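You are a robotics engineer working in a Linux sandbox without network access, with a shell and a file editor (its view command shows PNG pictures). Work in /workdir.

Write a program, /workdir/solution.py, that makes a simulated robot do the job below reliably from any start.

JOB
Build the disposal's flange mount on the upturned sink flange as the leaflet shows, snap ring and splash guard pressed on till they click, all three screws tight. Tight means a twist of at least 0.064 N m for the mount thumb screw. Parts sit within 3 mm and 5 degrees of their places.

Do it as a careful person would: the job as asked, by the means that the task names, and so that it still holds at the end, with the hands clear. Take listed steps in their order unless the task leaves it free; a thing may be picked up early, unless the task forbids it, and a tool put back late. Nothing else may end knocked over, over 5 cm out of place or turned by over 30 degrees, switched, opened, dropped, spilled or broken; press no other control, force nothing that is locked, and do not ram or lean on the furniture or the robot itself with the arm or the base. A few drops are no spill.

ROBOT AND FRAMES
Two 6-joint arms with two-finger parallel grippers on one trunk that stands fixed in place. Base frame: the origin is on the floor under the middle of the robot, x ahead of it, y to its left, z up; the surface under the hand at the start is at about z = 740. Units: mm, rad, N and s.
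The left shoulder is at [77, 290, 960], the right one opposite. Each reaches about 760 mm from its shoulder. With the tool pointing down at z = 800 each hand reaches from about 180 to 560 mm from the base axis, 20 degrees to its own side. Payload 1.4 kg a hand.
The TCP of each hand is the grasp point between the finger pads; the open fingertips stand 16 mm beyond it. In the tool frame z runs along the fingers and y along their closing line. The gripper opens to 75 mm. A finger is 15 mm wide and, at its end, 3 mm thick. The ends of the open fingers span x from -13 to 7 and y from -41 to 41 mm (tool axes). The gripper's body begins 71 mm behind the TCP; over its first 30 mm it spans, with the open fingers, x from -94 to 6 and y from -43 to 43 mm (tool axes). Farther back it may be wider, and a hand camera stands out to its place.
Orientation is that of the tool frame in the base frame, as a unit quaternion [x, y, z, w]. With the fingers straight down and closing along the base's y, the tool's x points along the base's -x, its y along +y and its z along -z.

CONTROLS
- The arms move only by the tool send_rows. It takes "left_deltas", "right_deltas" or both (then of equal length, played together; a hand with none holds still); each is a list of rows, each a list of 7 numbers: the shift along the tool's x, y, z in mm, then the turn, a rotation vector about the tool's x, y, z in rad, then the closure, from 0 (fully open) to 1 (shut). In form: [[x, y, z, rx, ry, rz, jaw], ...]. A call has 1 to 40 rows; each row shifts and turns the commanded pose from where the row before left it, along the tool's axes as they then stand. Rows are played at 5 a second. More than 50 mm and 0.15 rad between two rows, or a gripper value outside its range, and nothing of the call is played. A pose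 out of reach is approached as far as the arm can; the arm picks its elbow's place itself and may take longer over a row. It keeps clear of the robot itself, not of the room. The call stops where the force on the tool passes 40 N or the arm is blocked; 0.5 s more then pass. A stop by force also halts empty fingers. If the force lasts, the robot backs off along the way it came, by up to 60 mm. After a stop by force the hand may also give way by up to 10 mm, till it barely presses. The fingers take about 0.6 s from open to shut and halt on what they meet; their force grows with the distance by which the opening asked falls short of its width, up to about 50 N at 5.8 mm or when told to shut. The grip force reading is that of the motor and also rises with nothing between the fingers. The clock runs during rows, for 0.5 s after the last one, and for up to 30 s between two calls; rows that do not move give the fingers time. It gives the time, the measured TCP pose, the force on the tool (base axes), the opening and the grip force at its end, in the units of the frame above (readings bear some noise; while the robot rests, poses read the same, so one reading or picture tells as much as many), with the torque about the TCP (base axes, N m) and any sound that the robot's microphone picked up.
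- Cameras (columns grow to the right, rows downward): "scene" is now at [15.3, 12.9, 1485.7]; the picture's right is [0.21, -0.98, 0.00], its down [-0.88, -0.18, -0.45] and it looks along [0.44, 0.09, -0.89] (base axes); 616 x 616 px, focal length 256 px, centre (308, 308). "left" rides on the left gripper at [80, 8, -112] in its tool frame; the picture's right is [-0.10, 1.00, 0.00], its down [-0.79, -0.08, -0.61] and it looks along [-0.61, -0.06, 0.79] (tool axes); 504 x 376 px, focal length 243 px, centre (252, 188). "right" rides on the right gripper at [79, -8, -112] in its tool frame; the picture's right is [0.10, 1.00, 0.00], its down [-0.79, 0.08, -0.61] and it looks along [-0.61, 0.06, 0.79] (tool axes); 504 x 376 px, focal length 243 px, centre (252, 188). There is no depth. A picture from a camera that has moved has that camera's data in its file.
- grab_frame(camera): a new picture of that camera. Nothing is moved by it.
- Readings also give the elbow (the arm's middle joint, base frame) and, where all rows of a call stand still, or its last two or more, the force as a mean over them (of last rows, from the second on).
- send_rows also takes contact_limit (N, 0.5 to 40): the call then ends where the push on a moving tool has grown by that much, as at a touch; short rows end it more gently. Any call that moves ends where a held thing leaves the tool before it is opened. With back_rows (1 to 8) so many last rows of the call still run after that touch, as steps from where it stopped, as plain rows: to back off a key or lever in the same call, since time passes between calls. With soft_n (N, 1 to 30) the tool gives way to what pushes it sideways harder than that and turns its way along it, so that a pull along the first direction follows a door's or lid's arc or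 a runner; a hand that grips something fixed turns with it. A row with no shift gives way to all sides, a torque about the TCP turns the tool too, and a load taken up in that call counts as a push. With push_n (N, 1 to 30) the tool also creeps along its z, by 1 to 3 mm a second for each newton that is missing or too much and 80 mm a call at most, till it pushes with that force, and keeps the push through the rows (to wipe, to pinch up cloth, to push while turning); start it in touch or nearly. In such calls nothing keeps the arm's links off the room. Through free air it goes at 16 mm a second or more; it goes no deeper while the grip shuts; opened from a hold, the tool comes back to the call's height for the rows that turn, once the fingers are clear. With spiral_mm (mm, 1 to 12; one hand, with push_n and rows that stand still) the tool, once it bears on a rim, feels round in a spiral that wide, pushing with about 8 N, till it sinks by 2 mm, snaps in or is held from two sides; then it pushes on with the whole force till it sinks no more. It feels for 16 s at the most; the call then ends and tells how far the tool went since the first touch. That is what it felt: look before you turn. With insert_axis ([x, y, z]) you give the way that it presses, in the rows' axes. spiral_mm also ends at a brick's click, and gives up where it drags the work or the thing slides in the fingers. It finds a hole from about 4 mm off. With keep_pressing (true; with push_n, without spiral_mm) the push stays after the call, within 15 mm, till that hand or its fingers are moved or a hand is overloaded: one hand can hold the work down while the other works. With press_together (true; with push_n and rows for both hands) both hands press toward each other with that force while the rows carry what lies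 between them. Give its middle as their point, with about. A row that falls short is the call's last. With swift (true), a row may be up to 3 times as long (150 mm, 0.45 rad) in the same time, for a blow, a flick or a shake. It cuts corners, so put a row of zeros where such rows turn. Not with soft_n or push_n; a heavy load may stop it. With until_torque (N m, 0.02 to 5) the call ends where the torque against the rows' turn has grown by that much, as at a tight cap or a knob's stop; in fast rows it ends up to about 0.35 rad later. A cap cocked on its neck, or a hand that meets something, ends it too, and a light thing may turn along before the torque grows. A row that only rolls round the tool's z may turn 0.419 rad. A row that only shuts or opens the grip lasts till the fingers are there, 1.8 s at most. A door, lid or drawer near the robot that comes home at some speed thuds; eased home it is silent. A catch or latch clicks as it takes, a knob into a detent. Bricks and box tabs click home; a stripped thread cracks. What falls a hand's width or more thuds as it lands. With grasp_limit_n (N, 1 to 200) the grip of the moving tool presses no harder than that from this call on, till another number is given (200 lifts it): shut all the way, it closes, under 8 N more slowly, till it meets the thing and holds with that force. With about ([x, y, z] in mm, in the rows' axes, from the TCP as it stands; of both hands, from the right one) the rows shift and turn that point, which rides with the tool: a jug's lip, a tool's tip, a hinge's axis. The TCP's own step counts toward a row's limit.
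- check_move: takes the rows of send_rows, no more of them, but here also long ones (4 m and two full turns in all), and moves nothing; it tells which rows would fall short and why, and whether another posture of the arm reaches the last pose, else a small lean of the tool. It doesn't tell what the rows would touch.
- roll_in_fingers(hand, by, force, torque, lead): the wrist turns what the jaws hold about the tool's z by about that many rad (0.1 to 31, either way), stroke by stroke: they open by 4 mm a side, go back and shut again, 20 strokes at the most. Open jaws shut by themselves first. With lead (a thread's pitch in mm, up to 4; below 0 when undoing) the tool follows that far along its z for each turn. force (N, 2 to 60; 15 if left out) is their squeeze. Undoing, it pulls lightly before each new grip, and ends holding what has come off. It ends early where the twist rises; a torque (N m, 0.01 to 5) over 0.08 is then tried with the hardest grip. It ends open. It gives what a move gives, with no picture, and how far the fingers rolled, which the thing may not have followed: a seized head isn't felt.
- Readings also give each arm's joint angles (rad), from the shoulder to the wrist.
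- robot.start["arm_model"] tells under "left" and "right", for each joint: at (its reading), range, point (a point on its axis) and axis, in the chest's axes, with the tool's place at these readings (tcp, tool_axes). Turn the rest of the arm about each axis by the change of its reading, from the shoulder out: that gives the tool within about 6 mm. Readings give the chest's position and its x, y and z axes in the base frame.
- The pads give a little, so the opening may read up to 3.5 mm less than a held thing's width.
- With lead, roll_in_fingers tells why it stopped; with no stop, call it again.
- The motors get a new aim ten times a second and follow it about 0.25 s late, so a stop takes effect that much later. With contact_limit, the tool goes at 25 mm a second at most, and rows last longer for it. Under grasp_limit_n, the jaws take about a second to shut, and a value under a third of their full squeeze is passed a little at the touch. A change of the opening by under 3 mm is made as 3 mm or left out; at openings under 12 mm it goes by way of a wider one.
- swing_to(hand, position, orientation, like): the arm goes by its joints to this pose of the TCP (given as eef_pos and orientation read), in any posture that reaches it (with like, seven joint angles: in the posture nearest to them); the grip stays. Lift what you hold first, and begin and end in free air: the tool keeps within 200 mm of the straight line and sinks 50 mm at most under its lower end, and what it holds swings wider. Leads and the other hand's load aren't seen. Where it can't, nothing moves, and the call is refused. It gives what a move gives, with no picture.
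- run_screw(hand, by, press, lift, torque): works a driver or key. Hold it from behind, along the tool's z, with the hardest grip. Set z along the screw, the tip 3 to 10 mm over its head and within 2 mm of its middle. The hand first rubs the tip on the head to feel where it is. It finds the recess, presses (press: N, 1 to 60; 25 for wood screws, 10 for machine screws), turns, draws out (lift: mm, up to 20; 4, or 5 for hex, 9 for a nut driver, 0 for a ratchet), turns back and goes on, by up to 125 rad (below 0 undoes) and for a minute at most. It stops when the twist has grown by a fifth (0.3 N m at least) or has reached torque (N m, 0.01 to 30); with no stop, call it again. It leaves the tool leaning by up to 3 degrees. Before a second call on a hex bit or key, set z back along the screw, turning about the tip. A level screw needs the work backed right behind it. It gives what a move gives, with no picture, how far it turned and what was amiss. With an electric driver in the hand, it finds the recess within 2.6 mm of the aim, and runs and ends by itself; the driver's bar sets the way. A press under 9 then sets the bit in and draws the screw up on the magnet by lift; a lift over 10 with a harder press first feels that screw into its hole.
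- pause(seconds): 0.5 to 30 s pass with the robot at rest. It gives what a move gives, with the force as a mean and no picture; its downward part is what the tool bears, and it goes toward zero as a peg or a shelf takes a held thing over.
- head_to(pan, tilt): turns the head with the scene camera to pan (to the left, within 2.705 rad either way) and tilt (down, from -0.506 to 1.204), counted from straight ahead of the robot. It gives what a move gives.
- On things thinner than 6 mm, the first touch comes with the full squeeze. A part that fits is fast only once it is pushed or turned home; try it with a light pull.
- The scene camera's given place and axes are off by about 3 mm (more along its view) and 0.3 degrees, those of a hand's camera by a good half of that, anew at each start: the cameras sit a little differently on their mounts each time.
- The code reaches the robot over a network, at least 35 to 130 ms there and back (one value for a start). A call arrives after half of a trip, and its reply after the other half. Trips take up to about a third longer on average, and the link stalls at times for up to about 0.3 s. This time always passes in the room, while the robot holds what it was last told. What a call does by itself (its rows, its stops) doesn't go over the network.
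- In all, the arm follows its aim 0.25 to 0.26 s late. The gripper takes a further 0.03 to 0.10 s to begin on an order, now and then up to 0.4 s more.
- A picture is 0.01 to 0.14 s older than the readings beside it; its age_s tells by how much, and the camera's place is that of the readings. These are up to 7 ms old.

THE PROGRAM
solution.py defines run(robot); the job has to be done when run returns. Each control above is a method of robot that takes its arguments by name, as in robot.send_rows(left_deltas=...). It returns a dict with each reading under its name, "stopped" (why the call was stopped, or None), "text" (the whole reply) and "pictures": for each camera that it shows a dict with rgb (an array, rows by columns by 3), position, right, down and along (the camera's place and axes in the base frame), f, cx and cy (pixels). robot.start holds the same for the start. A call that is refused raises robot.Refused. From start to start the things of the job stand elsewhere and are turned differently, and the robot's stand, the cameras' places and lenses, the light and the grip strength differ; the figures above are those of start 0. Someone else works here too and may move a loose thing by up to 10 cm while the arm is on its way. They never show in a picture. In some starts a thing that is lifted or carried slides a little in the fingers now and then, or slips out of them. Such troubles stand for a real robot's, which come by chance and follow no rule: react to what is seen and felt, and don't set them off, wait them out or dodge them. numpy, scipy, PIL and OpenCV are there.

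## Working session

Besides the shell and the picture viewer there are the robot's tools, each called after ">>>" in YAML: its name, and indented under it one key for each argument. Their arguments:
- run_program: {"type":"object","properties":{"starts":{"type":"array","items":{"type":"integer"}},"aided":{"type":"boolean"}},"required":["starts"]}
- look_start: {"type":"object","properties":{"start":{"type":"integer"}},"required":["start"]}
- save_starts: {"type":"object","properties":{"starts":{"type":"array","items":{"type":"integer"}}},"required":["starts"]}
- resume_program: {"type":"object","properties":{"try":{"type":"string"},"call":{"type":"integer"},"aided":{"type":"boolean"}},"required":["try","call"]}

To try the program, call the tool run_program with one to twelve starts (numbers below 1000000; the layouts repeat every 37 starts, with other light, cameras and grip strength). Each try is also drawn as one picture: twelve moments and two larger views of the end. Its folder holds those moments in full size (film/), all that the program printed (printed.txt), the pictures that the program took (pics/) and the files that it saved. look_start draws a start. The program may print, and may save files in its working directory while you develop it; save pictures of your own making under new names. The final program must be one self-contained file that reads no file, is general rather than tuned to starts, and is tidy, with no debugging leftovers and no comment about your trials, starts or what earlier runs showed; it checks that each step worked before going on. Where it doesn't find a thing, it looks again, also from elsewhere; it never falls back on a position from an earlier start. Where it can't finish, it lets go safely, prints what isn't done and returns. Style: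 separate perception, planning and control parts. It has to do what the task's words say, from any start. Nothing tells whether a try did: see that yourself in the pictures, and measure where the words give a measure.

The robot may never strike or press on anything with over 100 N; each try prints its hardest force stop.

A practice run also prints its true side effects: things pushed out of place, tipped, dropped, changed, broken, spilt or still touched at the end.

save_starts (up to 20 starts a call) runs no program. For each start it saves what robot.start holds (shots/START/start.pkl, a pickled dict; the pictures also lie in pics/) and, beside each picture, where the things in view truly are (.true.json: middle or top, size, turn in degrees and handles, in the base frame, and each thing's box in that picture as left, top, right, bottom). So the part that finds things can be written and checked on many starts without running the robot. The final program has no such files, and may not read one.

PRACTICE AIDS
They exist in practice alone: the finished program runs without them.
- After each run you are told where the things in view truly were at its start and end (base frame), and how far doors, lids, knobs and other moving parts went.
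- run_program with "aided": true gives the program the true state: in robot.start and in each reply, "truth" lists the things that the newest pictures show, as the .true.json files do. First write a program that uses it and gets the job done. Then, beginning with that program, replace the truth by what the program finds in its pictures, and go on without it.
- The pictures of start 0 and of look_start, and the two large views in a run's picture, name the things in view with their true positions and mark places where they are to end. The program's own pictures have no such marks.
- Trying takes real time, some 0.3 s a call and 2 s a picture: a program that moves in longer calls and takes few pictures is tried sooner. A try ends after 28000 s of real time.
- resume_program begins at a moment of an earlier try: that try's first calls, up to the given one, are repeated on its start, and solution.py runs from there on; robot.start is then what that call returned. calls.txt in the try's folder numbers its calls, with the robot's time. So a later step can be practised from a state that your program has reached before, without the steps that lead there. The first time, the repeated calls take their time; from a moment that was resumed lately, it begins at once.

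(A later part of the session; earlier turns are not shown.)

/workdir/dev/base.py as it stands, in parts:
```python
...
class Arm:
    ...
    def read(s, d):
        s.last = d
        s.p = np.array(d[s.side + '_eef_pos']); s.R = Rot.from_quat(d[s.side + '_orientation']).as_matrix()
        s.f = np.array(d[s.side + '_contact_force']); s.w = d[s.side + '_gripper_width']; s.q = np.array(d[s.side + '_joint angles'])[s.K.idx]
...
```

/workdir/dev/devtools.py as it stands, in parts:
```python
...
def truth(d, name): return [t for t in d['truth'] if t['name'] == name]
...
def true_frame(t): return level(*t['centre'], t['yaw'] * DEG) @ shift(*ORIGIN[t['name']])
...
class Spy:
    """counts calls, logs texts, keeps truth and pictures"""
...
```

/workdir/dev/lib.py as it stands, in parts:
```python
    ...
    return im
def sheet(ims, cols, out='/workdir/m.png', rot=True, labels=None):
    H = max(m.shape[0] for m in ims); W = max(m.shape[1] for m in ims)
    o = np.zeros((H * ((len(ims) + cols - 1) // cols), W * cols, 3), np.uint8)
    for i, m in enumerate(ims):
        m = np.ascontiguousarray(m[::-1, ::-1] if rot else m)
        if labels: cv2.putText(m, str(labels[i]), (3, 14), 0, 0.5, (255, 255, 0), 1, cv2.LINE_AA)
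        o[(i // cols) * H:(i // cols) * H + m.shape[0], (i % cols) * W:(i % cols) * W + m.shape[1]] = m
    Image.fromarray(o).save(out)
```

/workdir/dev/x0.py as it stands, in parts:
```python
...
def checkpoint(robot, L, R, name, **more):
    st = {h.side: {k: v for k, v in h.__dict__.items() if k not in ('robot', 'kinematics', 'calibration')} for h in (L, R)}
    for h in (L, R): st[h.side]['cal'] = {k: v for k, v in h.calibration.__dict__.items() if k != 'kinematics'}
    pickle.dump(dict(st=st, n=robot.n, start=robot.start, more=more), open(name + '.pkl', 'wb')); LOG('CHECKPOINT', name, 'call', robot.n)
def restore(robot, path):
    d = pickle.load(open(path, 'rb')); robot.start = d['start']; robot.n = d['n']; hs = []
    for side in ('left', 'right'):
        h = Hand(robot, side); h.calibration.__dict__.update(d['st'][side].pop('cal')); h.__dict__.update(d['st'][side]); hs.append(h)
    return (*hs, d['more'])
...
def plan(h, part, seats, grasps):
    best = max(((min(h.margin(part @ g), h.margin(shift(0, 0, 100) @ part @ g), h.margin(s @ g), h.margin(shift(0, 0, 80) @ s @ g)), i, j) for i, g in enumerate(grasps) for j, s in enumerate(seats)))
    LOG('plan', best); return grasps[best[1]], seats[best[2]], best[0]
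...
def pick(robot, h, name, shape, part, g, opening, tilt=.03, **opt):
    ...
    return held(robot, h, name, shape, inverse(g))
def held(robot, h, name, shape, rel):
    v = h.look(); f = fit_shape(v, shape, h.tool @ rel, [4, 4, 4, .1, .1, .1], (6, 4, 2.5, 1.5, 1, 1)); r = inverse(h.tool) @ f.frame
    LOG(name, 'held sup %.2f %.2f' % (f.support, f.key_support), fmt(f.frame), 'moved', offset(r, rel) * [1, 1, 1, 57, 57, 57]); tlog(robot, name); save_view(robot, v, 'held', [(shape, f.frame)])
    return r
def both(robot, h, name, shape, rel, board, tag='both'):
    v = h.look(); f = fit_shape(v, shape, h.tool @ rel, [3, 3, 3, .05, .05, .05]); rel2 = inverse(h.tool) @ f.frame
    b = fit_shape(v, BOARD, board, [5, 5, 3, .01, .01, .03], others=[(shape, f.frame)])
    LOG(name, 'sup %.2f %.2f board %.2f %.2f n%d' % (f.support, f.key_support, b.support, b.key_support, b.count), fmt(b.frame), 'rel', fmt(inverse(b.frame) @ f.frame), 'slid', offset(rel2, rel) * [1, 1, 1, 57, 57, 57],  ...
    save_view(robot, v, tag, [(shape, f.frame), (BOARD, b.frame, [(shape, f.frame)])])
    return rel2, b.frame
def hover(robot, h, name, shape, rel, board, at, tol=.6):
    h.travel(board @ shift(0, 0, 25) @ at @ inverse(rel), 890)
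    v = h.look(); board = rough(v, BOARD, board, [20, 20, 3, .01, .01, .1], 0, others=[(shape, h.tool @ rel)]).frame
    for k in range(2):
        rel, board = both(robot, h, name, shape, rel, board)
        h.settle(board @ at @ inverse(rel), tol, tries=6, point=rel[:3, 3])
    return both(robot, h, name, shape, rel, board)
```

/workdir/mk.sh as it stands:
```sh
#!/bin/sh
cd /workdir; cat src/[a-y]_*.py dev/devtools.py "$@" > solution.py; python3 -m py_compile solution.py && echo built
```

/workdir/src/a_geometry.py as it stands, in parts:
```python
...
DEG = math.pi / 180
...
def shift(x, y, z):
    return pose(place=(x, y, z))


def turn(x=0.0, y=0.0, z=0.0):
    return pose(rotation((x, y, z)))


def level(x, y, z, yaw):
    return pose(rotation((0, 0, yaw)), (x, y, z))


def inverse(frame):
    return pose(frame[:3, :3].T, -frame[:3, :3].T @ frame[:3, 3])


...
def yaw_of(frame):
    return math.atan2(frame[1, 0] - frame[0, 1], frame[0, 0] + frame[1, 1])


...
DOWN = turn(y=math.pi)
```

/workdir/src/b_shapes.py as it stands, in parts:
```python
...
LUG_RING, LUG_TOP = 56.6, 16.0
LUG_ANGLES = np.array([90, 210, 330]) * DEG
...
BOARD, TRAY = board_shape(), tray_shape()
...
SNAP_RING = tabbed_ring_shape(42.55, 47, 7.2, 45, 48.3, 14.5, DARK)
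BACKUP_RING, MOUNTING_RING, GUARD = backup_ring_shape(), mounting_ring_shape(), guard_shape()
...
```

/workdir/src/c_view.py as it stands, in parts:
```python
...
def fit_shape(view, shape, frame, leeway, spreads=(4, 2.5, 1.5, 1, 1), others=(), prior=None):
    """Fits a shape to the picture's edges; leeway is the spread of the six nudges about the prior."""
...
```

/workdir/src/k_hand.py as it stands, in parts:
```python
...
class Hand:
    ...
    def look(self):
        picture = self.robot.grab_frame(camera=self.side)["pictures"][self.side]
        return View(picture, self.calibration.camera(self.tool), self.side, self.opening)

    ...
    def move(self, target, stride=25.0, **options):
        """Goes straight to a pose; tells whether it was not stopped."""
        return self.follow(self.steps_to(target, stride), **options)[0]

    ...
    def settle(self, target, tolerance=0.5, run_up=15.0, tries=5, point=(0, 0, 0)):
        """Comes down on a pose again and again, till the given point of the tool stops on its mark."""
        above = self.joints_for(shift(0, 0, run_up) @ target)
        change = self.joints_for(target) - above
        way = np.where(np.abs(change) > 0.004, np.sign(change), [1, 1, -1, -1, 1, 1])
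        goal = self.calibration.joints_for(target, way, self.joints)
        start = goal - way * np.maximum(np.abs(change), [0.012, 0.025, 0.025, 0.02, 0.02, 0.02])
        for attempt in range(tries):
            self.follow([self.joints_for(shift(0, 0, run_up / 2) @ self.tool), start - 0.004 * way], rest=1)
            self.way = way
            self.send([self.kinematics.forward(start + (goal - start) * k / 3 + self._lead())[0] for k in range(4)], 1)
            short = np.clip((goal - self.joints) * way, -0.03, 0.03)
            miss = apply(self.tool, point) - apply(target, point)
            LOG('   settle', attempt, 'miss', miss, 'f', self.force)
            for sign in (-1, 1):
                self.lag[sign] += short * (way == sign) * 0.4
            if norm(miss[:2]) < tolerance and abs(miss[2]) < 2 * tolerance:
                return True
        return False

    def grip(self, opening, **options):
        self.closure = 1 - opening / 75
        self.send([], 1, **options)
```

```bash
cd /workdir; cat runs/011_start7/out.txt | cut -c1-250; cat > dev/vm.py <<'E'
import sys,glob,cv2,numpy as np
run,cols,sc=sys.argv[1],int(sys.argv[2]),float(sys.argv[3]); fs=sorted(glob.glob('/workdir/runs/%s/v*.jpg'%run))
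sel=sys.argv[4:]
if sel:
    o=[]
    for s in sel:
        if ':' in s: a,b=map(int,s.split(':')); o+=[f for f in fs if a<=int(f.split('/')[-1][1:5])<=b]
        elif s.isdigit(): o+=[f for f in fs if int(f.split('/')[-1][1:5])==int(s)]
        else: o+=[f for f in fs if s in f.split('/')[-1]]
    fs=o
ims=[]
for f in fs:
    m=cv2.imread(f)[200:]; m=cv2.resize(m,None,fx=sc,fy=sc,interpolation=cv2.INTER_AREA if sc<1 else cv2.INTER_CUBIC); cv2.putText(m,f.split('/')[-1][:-4],(3,14),0,.5,(0,255,255),1,cv2.LINE_AA); ims.append(m)
H,W=ims[0].shape[:2]; o=np.zeros((H*((len(ims)+cols-1)//cols),W*cols,3),np.uint8)
for i,m in enumerate(ims): o[i//cols*H:(i//cols+1)*H,i%cols*W:(i%cols+1)*W]=m
cv2.imwrite('/workdir/m.png',o)
E
python3 dev/vm.py 011_start7 3 0.6 pre2 held both done
```

```text
plan (np.float64(0.01179257349086571), 0, 0)
plan (np.float64(0.5636443687885615), 0, 7)
fiber gasket sup 0.74 0.46 [233.4 333.5 759.3 | yaw 81.7 tilt -1.5,-0.4]
     truth fiber gasket [227.0, 335.0, 760.0] 81.0 1 [750.0, 769.0]
fiber gasket sup 0.70 0.51 [233.2 333.6 757.7 | yaw 81.7 tilt -1.6,-0.5]
   settle 0 miss [-0.59 -1.98 -1.33] f [-0.5 -0.6  0.6]
   settle 1 miss [-1.25 -0.56 -1.  ] f [-0.5 -0.3  1. ]
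   settle 2 miss [-0.56  0.87 -0.22] f [-0.2  1.2  0.1]
fiber gasket before grip [232.1 334.3 757.3 | yaw 81.7 tilt -2.1,-0.8] err [ 0.72  0.29 -0.41 -0.01  0.01  0.  ]
opening 1.9 grip 59.7 f [0.9 0.  2.2]
lifted opening 1.9 f [-0.2 -0.4 -1.4]
fiber gasket held sup 0.64 0.76 [233.2 334.3 816.9 | yaw 82.2 tilt -1.4,-0.9] moved [-0.86 -0.11  0.21 -0.22 -0.12 -0.45]
     truth fiber gasket [228.0, 336.0, 818.0] 81.0 1 [808.0, 828.0]
fiber gasket sup 0.64 0.87 board 0.87 0.98 n115 [374.8 25.6 741.4 | yaw -77.7 tilt -0.5,0.4] rel [0.1 -3.8 98.6 | yaw -150.1 tilt 0.3,0.2] slid [-0.37 -0.59  1.74  0.23 -0.21  0.69] f [-1.2  0.3  0.7]
     truth upturned sink flange [368.0, 29.0, 777.0] -78.0 0 [740.0, 814.0]
     truth fiber gasket [358.0, 34.0, 847.0] 132.0 0 [838.0, 855.0]
   settle 0 miss [-0.78  0.74  0.61] f [ 0.2 -0.7  0.4]
   settle 1 miss [-1.12  0.82  0.1 ] f [ 0.2  1.  -0.1]
   settle 2 miss [-1.4  -0.33 -0.2 ] f [0.5 0.7 0.9]
   settle 3 miss [-0.3   0.21  1.51] f [ 0.8 -0.2  0.6]
   settle 4 miss [-0.01 -0.14 -0.26] f [ 0.   0.9 -0.1]
fiber gasket sup 0.59 0.76 board 0.85 0.98 n122 [375.1 26.7 740.7 | yaw -77.5 tilt -0.1,0.1] rel [0.6 -1.2 77.8 | yaw -150.1 tilt -0.2,-0.0] slid [ 0.09  0.24 -0.39 -0.13  0.17 -0.18] f [ 0.   0.9 -0.1]
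     truth upturned sink flange [368.0, 29.0, 777.0] -78.0 0 [740.0, 814.0]
     truth fiber gasket [361.0, 34.0, 825.0] 132.0 0 [817.0, 834.0]
   settle 0 miss [ 0.35  1.3  -1.72] f [ 1.5 -0.3  0.2]
   settle 1 miss [ 0.08 -0.26  1.  ] f [ 0.5 -0.4  0.1]
fiber gasket sup 0.61 0.89 board 0.85 0.98 n116 [375.1 26.7 741.0 | yaw -77.4 tilt -0.0,0.2] rel [0.2 -0.2 77.9 | yaw -149.9 tilt 0.0,-0.2] slid [ 0.03  0.1  -0.15 -0.07  0.07 -0.08] f [ 0.5 -0.4  0.1]
     truth upturned sink flange [368.0, 29.0, 777.0] -78.0 0 [740.0, 814.0]
     truth fiber gasket [362.0, 34.0, 825.0] 132.0 0 [817.0, 834.0]
CHECKPOINT hoverf call 74
fiber gasket sup 0.68 0.76 board 0.86 0.99 n139 [374.5 26.0 740.8 | yaw -77.4 tilt -0.1,0.2] rel [0.8 -0.8 72.2 | yaw -150.5 tilt -0.1,-0.1] slid [-0.   -0.01  0.08  0.1  -0.05  0.08] f [-0.4  0.2  0.7]
     truth upturned sink flange [368.0, 29.0, 777.0] -78.0 0 [740.0, 814.0]
     truth fiber gasket [362.0, 34.0, 820.0] 132.0 0 [811.0, 828.0]
fiber gasket sup 0.66 0.90 board 0.86 0.99 n143 [374.9 26.8 740.8 | yaw -77.4 tilt -0.1,0.0] rel [-0.1 -1.1 65.9 | yaw -150.3 tilt -0.3,-0.1] slid [ 0.04  0.05  0.03  0.14 -0.02  0.13] f [-0.2 -0.3  0.6]
     truth upturned sink flange [368.0, 29.0, 777.0] -78.0 0 [740.0, 814.0]
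     truth fiber gasket [362.0, 34.0, 813.0] 132.0 0 [805.0, 822.0]
fiber gasket sup 0.48 0.93 board 0.83 0.96 n152 [374.8 26.7 740.7 | yaw -77.5 tilt -0.3,-0.0] rel [-0.8 -0.1 50.9 | yaw -150.0 tilt -0.4,0.0] slid [ 0.    0.13 -0.18  0.15  0.07 -0.09] f [ 0.  -0.6  0.7]
     truth upturned sink flange [368.0, 29.0, 777.0] -78.0 0 [740.0, 814.0]
     truth fiber gasket [363.0, 35.0, 798.0] 132.0 0 [790.0, 807.0]
fiber gasket sup 0.38 0.85 board 0.87 0.99 n125 [375.1 27.6 740.3 | yaw -77.5 tilt -0.3,-0.1] rel [-0.3 0.4 34.5 | yaw -149.8 tilt -0.3,0.4] slid [-0.1  -0.44 -0.08 -0.06  0.28  0.09] f [-0.9  0.2  1.2]
     truth upturned sink flange [368.0, 29.0, 777.0] -78.0 0 [740.0, 814.0]
     truth fiber gasket [363.0, 35.0, 782.0] 132.0 0 [774.0, 791.0]
fiber gasket sup 0.50 0.53 board 0.90 0.97 n182 [375.0 26.2 741.2 | yaw -77.2 tilt -0.2,0.1] rel [-1.0 -0.0 34.3 | yaw -149.6 tilt 0.2,-0.4] slid [ 0.47 -0.04 -3.17  0.08 -0.29 -0.73] f [ 0.   0.1 -0.7]
     truth upturned sink flange [368.0, 29.0, 777.0] -78.0 0 [740.0, 814.0]
     truth fiber gasket [362.0, 35.0, 782.0] 132.0 0 [774.0, 790.0]
plan (np.float64(0.569497924832018), 9, 10)
backup ring sup 0.08 0.00 [447.9 302.1 745.8 | yaw -96.3 tilt -0.5,-0.6]
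     truth backup ring [439.0, 296.0, 750.0] -92.0 0 [744.0, 757.0]
backup ring sup 0.92 0.00 [446.0 300.9 748.7 | yaw -96.3 tilt -0.7,-0.2]
   settle 0 miss [ 0.6  -0.4  -0.23] f [0.6 0.  0.2]
backup ring before grip [445.6 301.5 748.0 | yaw -96.5 tilt -0.5,-0.2] err [ 0.85 -1.28  0.28 -0.   -0.01  0.  ]
opening 1.8 grip 59.6 f [0.3 1.1 1.3]
lifted opening 1.8 f [ 0.5 -0.2 -2.3]
backup ring held sup 0.56 0.00 [439.4 302.7 806.0 | yaw -96.5 tilt 3.5,0.3] moved [-3.61  1.54 -3.37 -2.83  0.76 -0.01]
     truth backup ring [433.0, 301.0, 803.0] -86.0 2 [794.0, 812.0]
backup ring sup 0.58 0.00 board 0.85 0.97 n113 [375.2 26.7 741.2 | yaw -77.4 tilt -0.4,-0.0] rel [-5.2 -2.5 97.5 | yaw -60.2 tilt 1.1,1.3] slid [-0.05  0.55 -0.48 -0.36  0.46 -0.02] f [-0.6  0.2 -0.1]
     truth upturned sink flange [368.0, 29.0, 777.0] -78.0 0 [740.0, 814.0]
     truth backup ring [368.0, 34.0, 838.0] -127.0 1 [830.0, 847.0]
   settle 0 miss [-4.05  2.15  1.23] f [0.3 0.5 0.2]
   settle 1 miss [-0.93  2.33  3.39] f [1.  0.6 4. ]
   settle 2 miss [-1.67  1.79  3.21] f [-0.3  1.4  2.2]
   settle 3 miss [-0.58  1.13  3.13] f [0.6 1.6 5.5]
   settle 4 miss [1.86 0.46 3.55] f [1.6 2.8 9.4]
   settle 5 miss [0.44 0.89 3.5 ] f [-1.1  2.4  6.6]
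backup ring sup 0.94 0.00 board 0.82 0.97 n107 [374.8 26.3 740.5 | yaw -77.7 tilt -0.5,0.0] rel [-0.9 5.3 77.5 | yaw -59.7 tilt -2.9,-2.2] slid [-3.4  -1.9   3.87  3.59 -0.32 -0.07] f [-1.1  2.4  6.6]
     truth upturned sink flange [368.0, 29.0, 777.0] -78.0 0 [740.0, 814.0]
     truth backup ring [372.0, 31.0, 823.0] -127.0 4 [812.0, 835.0]
   settle 0 miss [ -0.62  -0.05 -10.56] f [ 0.2  0.2 -1.2]
   settle 1 miss [-0.02 -0.79 -6.7 ] f [ 0.7  0.  -0.6]
   settle 2 miss [ 0.2  -0.68 -3.26] f [ 0.6  0.6 -1.6]
   settle 3 miss [ 0.13 -0.56 -1.8 ] f [ 0.8 -1.  -0.9]
   settle 4 miss [ 0.66  0.19 -1.52] f [ 1.1  0.6 -1.7]
   settle 5 miss [ 0.03  0.01 -3.79] f [-0.2  0.5 -1.3]
backup ring sup 0.44 0.00 board 0.84 0.99 n130 [374.2 26.1 740.6 | yaw -77.6 tilt 0.0,0.2] rel [0.5 0.2 70.7 | yaw -59.9 tilt 0.4,-2.1] slid [ 0.17 -0.62  2.51  0.59 -1.58 -0.03] f [-0.2  0.5 -1.3]
     truth upturned sink flange [368.0, 29.0, 777.0] -78.0 0 [740.0, 814.0]
     truth backup ring [367.0, 29.0, 811.0] -127.0 4 [800.0, 822.0]
CHECKPOINT hoverb call 129
backup ring sup 0.42 0.00 board 0.85 0.99 n131 [373.5 26.6 740.5 | yaw -77.5 tilt 0.2,0.1] rel [0.7 -0.3 70.1 | yaw -60.4 tilt 0.5,-0.1] slid [ 0.29  0.41  0.1  -0.65  0.68  0.01] f [-1.1  0.1 -0.8]
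     truth upturned sink flange [368.0, 29.0, 777.0] -78.0 0 [740.0, 814.0]
     truth backup ring [367.0, 29.0, 810.0] -127.0 5 [797.0, 824.0]
backup ring sup 0.37 0.00 board 0.84 0.99 n132 [374.3 26.1 740.7 | yaw -77.5 tilt -0.0,0.0] rel [-0.2 -0.6 66.0 | yaw -60.1 tilt 0.5,0.5] slid [ 0.57  0.59 -1.55 -0.58  0.27 -0.  ] f [-0.2  0.2 -0.3]
     truth upturned sink flange [368.0, 29.0, 777.0] -78.0 0 [740.0, 814.0]
     truth backup ring [368.0, 29.0, 805.0] -127.0 4 [792.0, 818.0]
backup ring sup 0.37 0.00 board 0.82 0.99 n134 [374.5 26.3 740.6 | yaw -77.6 tilt -0.2,0.0] rel [-0.4 -1.1 50.5 | yaw -59.8 tilt -0.6,1.0] slid [ 0.35  0.33 -0.11  0.31  1.03 -0.01] f [ 1.2 -0.3 -1.5]
     truth upturned sink flange [368.0, 29.0, 777.0] -78.0 0 [740.0, 814.0]
     truth backup ring [368.0, 29.0, 789.0] -127.0 4 [777.0, 802.0]
backup ring sup 0.50 0.00 board 0.77 0.99 n130 [374.8 27.0 740.2 | yaw -77.6 tilt -0.1,0.1] rel [-0.9 -0.0 40.7 | yaw -59.9 tilt 0.9,-0.5] slid [-1.09  0.31  0.19 -0.59 -0.79  0.01] f [-1.   1.   2.4]
     truth upturned sink flange [368.0, 29.0, 777.0] -78.0 0 [740.0, 814.0]
     truth backup ring [368.0, 29.0, 784.0] -127.0 0 [777.0, 791.0]
backup ring sup 0.53 0.00 board 0.88 0.96 n182 [374.5 25.9 741.1 | yaw -77.2 tilt -0.2,0.1] rel [-0.9 -0.2 34.7 | yaw -60.4 tilt 1.5,1.9] slid [ 0.73  0.31 -0.66 -2.12  0.9   0.05] f [-0.7  0.4 -0.4]
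     truth upturned sink flange [368.0, 29.0, 777.0] -78.0 0 [740.0, 814.0]
     truth backup ring [368.0, 29.0, 783.0] -127.0 0 [777.0, 790.0]
CHECKPOINT two call 142
```

View /workdir/m.png

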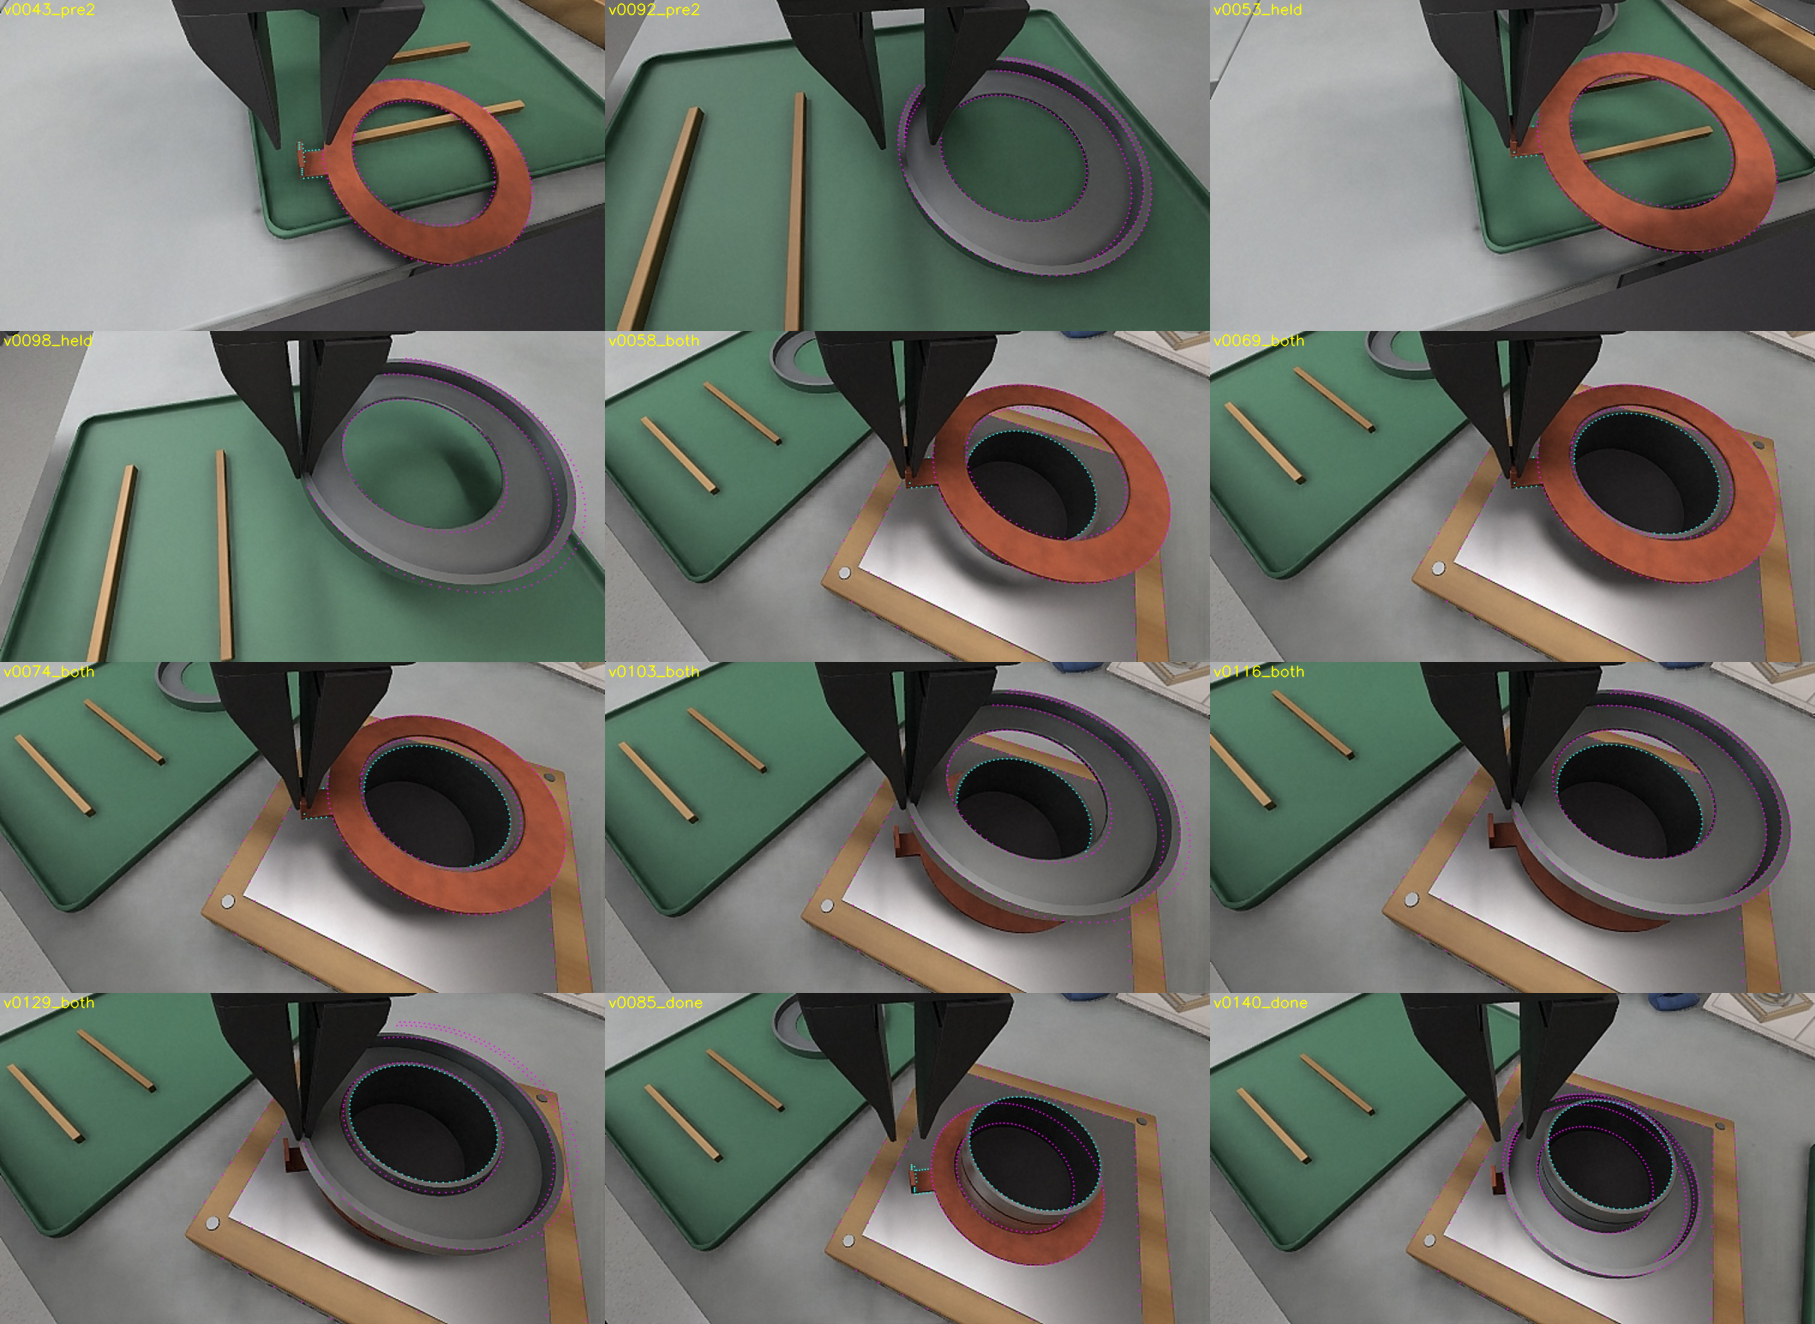

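```bash
cd /workdir; python3 - <<'E'
p='dev/x0.py'; s=open(p).read()
s=s.replace("""def held(robot, h, name, shape, rel):
    v = h.look(); f = fit_shape(v, shape, h.tool @ rel, [4, 4, 4, .1, .1, .1], (6, 4, 2.5, 1.5, 1, 1)); r""","""def inhand(v, h, shape, rel, others=()):
    tip = h.tool @ shift(0, 0, 11); base = shift(0, 0, -11) @ rel
    fs = [fit_shape(v, shape, tip @ turn(*(np.array(a) * .08)) @ base, [4, 4, 4, .08, .08, .08], (4, 2.5, 1.5, 1), others) for a in itertools.product((0, -1, 1), repeat=3)]
    f = max(fs, key=lambda f: f.support * f.count ** .5)
    return fit_shape(v, shape, f.frame, [4, 4, 4, .08, .08, .08], (1.5, 1, 1), others)
def held(robot, h, name, shape, rel):
    v = h.look(); f = inhand(v, h, shape, rel); r""")
s=s.replace("""f = fit_shape(v, shape, h.tool @ rel, [3, 3, 3, .05, .05, .05]); rel2""","""f = inhand(v, h, shape, rel, [(BOARD, board)]); rel2""")
s=s.replace("def hover(robot, h, name, shape, rel, board, at, tol=.6):","def hover(robot, h, name, shape, rel, board, at, tol=.8):")
s+='''
def lug(angle, tips=4, x=2.5):
    return turn(z=angle) @ shift(LUG_RING + x, 0, tips + 16) @ DOWN
'''
open(p,'w').write(s)
p='src/k_hand.py'; s=open(p).read()
s=s.replace("short = np.clip((goal - self.joints) * way, -0.03, 0.03)","short = np.clip((goal - self.joints) * way, -0.01, 0.01)")
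open(p,'w').write(s)
E
cat > dev/x3.py <<'E'
def run(robot):
    robot = Spy(robot); L, R, _ = restore(robot, '/workdir/runs/011_start7/two.pkl')
    board = R.calibration.places['upturned sink flange']
    name, shape, seat = 'mounting ring', MOUNTING_RING, 40
    grasps = [lug(a) for a in LUG_ANGLES]
    part = true_frame(truth(robot.start, name)[0])
    g, s, m = plan(R, part, [board @ level(0, 0, seat, y * DEG) for y in (0, 120, 240)], grasps)
    yaw = yaw_of(inverse(board) @ s)
    rel = pick(robot, R, name, shape, part, g, 28)
    rel, board = hover(robot, R, name, shape, rel, board, level(0, 0, 78, yaw))
    for z in (71, 65, 50, seat):
        R.move(board @ level(0, 0, z, yaw) @ inverse(rel), 3, contact_limit=8)
        rel, board = both(robot, R, name, shape, rel, board, 'down')
    R.grip(22); R.move(shift(0, 0, 70) @ R.tool, 10)
    both(robot, R, name, shape, inverse(R.tool) @ board @ level(0, 0, seat, yaw), board, 'done')
    checkpoint(robot, L, R, 'three', board=board)
    name, shape = 'snap ring', SNAP_RING
    grasps = [shift(46.6 + 3, 0, 5 + 16) @ DOWN]
    part = true_frame(truth(robot.start, name)[0])
    g, s, m = plan(R, part, [board @ level(0, 0, 55, y * DEG) for y in range(0, 360, 30)], grasps)
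    yaw = yaw_of(inverse(board) @ s)
    rel = pick(robot, R, name, shape, part, g, 28, tilt=.1)
    rel, board = hover(robot, R, name, shape, rel, board, level(0, 0, 78, yaw))
    checkpoint(robot, L, R, 'hovers', rel=rel, board=board, yaw=yaw)
    for z in (72, 67, 62, 57, 52):
        R.move(board @ level(0, 0, z, yaw) @ inverse(rel), 3, contact_limit=8)
        rel, board = both(robot, R, name, shape, rel, board, 'down')
E
./mk.sh dev/x0.py dev/x3.py
```

```text
built
```

>>> resume_program:
  try: "011_start7"
  call: 142
  aided: true

```text
start 7: the program crashed; ended at 282 s after 59 calls; force stops 0; side effects: none; picture: runs/012_start7/film.png
truly, at the start (base frame, mm): upturned sink flange middle [368.0, 29.0, 777.0], turned -78.0 degrees; fiber gasket middle [227.0, 335.0, 760.0], turned 81.0 degrees; backup ring middle [439.0, 296.0, 750.0], turned -92.0 degrees; mounting ring middle [462.0, -207.0, 752.0], turned -89.0 degrees; snap ring middle [329.0, -178.0, 756.0], turned 177.0 degrees; mount thumb screw middle [252.0, -327.0, 773.0], turned -89.0 degrees; mount thumb screw middle [302.0, -326.0, 773.0], turned -89.0 degrees; mount thumb screw middle [352.0, -324.0, 773.0], turned -89.0 degrees; splash guard middle [416.0, -321.0, 754.0], turned -89.0 degrees; backup ring tray middle [364.0, 298.0, 746.0], turned -92.0 degrees; mounting ring tray middle [375.0, -249.0, 751.0], turned -89.0 degrees
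truly, at the end (base frame, mm): upturned sink flange middle [368.0, 29.0, 777.0], turned -78.0 degrees; fiber gasket middle [361.0, 35.0, 782.0], turned 132.0 degrees; backup ring middle [368.0, 29.0, 783.0], turned -127.0 degrees; mounting ring middle [373.0, 31.0, 809.0], turned -76.0 degrees; snap ring middle [329.0, -178.0, 756.0], turned 177.0 degrees; backup ring tray middle [364.0, 298.0, 746.0], turned -92.0 degrees; mounting ring tray middle [375.0, -249.0, 751.0], turned -89.0 degrees
Traceback (most recent call last):
  File "solution.py", line 824, in run
    rel = pick(robot, R, name, shape, part, g, 28, tilt=.1)
  File "solution.py", line 769, in pick
    h.travel(shift(0, 0, 70) @ part @ g, 880)
    ~~~~~~~~^^^^^^^^^^^^^^^^^^^^^^^^^^^^^^^^^
  File "solution.py", line 665, in travel
    self.swing(raised(target))
    ~~~~~~~~~~^^^^^^^^^^^^^^^^
  File "solution.py", line 646, in swing
    start, goal, first = self.joints, self.joints_for(target), self.tool
                                      ~~~~~~~~~~~~~~~^^^^^^^^
  File "solution.py", line 594, in joints_for
    raise Trouble(f"the {self.side} hand cannot reach {target[:3, 3].round()}")
<run_path>.Trouble: the right hand cannot reach [ 280. -175.  880.]
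```

```bash
cd /workdir; cat runs/012_start7/out.txt | cut -c1-250; python3 dev/vm.py 012_start7 3 0.6
```

```text
plan (np.float64(0.3062820529120387), 1, 0)
mounting ring sup 0.69 0.55 [451.3 -204.3 751.0 | yaw -88.0 tilt -0.3,1.0]
     truth mounting ring [462.0, -207.0, 752.0] -89.0 0 [744.0, 760.0]
mounting ring sup 0.76 0.28 [450.4 -204.1 749.8 | yaw -87.6 tilt -1.2,1.1]
   settle 0 miss [-1.92 -0.16 -2.43] f [ 0.  -0.1  0.5]
   settle 1 miss [-1.35  0.09  0.44] f [-0.1  0.4  0.1]
   settle 2 miss [-1.59  1.14 -1.63] f [-0.2 -1.2  0.5]
mounting ring before grip [450.1 -204.4 749.0 | yaw -87.2 tilt -1.4,1.3] err [-0.83  1.56 -0.48  0.    0.01 -0.  ]
opening 12.8 grip 59.6 f [0.1 0.2 0.4]
lifted opening 12.8 f [ 0.8 -1.  -2.3]
mounting ring held sup 0.79 0.22 [444.6 -203.4 799.9 | yaw -85.5 tilt -0.9,2.0] moved [ 1.29  0.88 -0.55  0.16  0.98 -1.72]
     truth mounting ring [457.0, -208.0, 801.0] -89.0 1 [792.0, 811.0]
mounting ring sup 0.52 0.40 board 0.79 0.98 n94 [358.8 34.8 736.6 | yaw -78.4 tilt 1.1,-1.4] rel [-1.4 -2.9 99.7 | yaw -1.7 tilt 3.3,7.0] slid [ 1.03 -0.34  1.63 -4.1  -6.8   2.9 ] f [ 0.6  0.8 -1.6]
     truth upturned sink flange [368.0, 29.0, 777.0] -78.0 0 [740.0, 814.0]
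     truth mounting ring [372.0, 29.0, 844.0] -80.0 4 [830.0, 857.0]
   settle 0 miss [-3.79 -0.42 -2.61] f [ 0.2 -0.1 -1. ]
   settle 1 miss [-2.88  0.28 -2.95] f [ 1.8  0.4 -1.4]
   settle 2 miss [-1.5  -0.35 -4.28] f [ 0.7 -0.7 -1.2]
   settle 3 miss [-2.83  0.12 -2.63] f [ 0.4  0.5 -1.7]
   settle 4 miss [-2.42 -0.03 -3.03] f [-0.3  0.6 -1.6]
   settle 5 miss [-1.73  0.87 -1.17] f [ 0.7 -0.3 -2. ]
mounting ring sup 0.73 0.21 board 0.73 0.99 n128 [358.5 34.2 737.0 | yaw -78.3 tilt 1.4,-1.5] rel [-0.4 0.4 76.9 | yaw 3.1 tilt 5.8,9.0] slid [ 2.24 -0.85 -0.27 -4.15 -9.93 -2.89] f [ 0.7 -0.3 -2. ]
     truth upturned sink flange [368.0, 29.0, 777.0] -78.0 0 [740.0, 814.0]
     truth mounting ring [372.0, 31.0, 822.0] -78.0 4 [809.0, 834.0]
   settle 0 miss [-2.18  2.36 -0.48] f [ 0.1 -0.1 -1.1]
   settle 1 miss [-2.03 -0.03 -5.49] f [ 1.7  1.6 -2.2]
   settle 2 miss [-1.05  0.1  -0.43] f [ 0.7 -0.7 -1.4]
   settle 3 miss [0.63 0.87 0.9 ] f [ 0.5  0.1 -1.5]
   settle 4 miss [-0.68  0.98 -0.16] f [ 0.4 -2.  -1.9]
   settle 5 miss [ 0.06 -0.23 -0.29] f [-0.5 -0.4 -1.8]
mounting ring sup 0.80 0.20 board 0.74 0.97 n128 [358.1 33.7 736.6 | yaw -78.1 tilt 1.5,-1.4] rel [0.4 -1.3 78.9 | yaw -3.9 tilt 6.2,-10.1] slid [-0.05  1.58 -1.1  10.58 -0.15  6.88] f [-0.5 -0.4 -1.8]
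     truth upturned sink flange [368.0, 29.0, 777.0] -78.0 0 [740.0, 814.0]
     truth mounting ring [371.0, 31.0, 823.0] -82.0 14 [797.0, 849.0]
mounting ring sup 0.75 0.34 board 0.71 0.94 n130 [355.6 33.8 736.7 | yaw -78.0 tilt 1.5,-1.4] rel [0.7 0.9 66.2 | yaw -0.3 tilt -6.7,2.8] slid [-0.58 -0.48  1.99 -5.68  4.01 -0.71] f [ 0.  -1.8 -0.5]
     truth upturned sink flange [368.0, 29.0, 777.0] -78.0 0 [740.0, 814.0]
     truth mounting ring [373.0, 32.0, 811.0] -76.0 13 [789.0, 834.0]
mounting ring sup 0.74 0.45 board 0.71 0.99 n128 [356.2 34.8 737.1 | yaw -78.1 tilt 1.5,-1.4] rel [1.7 0.5 65.8 | yaw -0.5 tilt 3.9,-1.4] slid [ 0.33  0.41 -1.98  3.44 -2.77  1.61] f [ 1.5  2.2 -1. ]
     truth upturned sink flange [368.0, 29.0, 777.0] -78.0 0 [740.0, 814.0]
     truth mounting ring [373.0, 30.0, 809.0] -76.0 9 [789.0, 829.0]
   [194 t=274 send_rows {'contact_limit': 8}] stopped in row 8 (right hand): the force on the tool changed by as much as was asked; the commanded pose now lies on the row's line, as far along as the tool got ["stopped in row 8 (right hand): the force
mounting ring sup 0.69 0.34 board 0.69 0.98 n132 [358.8 33.4 736.6 | yaw -78.3 tilt 1.5,-1.5] rel [0.9 0.3 64.2 | yaw -1.8 tilt 4.7,2.3] slid [-1.63  1.33  3.74 -1.   -6.    1.86] f [1.2 1.9 1.5]
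     truth upturned sink flange [368.0, 29.0, 777.0] -78.0 0 [740.0, 814.0]
     truth mounting ring [373.0, 31.0, 809.0] -76.0 9 [789.0, 828.0]
   [196 t=277 send_rows {'contact_limit': 8}] stopped in row 8 (right hand): the force on the tool changed by as much as was asked; the commanded pose now lies on the row's line, as far along as the tool got ["stopped in row 8 (right hand): the force
mounting ring sup 0.76 0.51 board 0.71 0.96 n131 [359.2 31.8 736.0 | yaw -78.4 tilt 1.6,-1.5] rel [0.7 0.4 63.9 | yaw 1.6 tilt -5.3,-5.0] slid [-1.42  1.51  4.63  0.34  7.72 -1.5 ] f [-0.7  1.3  1.4]
     truth upturned sink flange [368.0, 29.0, 777.0] -78.0 0 [740.0, 814.0]
     truth mounting ring [373.0, 31.0, 809.0] -76.0 9 [789.0, 828.0]
mounting ring sup 0.33 0.29 board 0.57 0.38 n179 [357.3 32.4 738.2 | yaw -77.3 tilt 1.0,-0.5] rel [-4.2 -3.6 43.0 | yaw 1.0 tilt 6.6,7.4] slid [-5.83  0.97 -7.62 -1.5  -8.77 -2.76] f [ 0.1 -0.2 -0.7]
     truth upturned sink flange [368.0, 29.0, 777.0] -78.0 0 [740.0, 814.0]
     truth mounting ring [373.0, 31.0, 809.0] -76.0 9 [789.0, 828.0]
CHECKPOINT three call 200
plan (np.float64(-0.4374943295542888), 0, 9)
```

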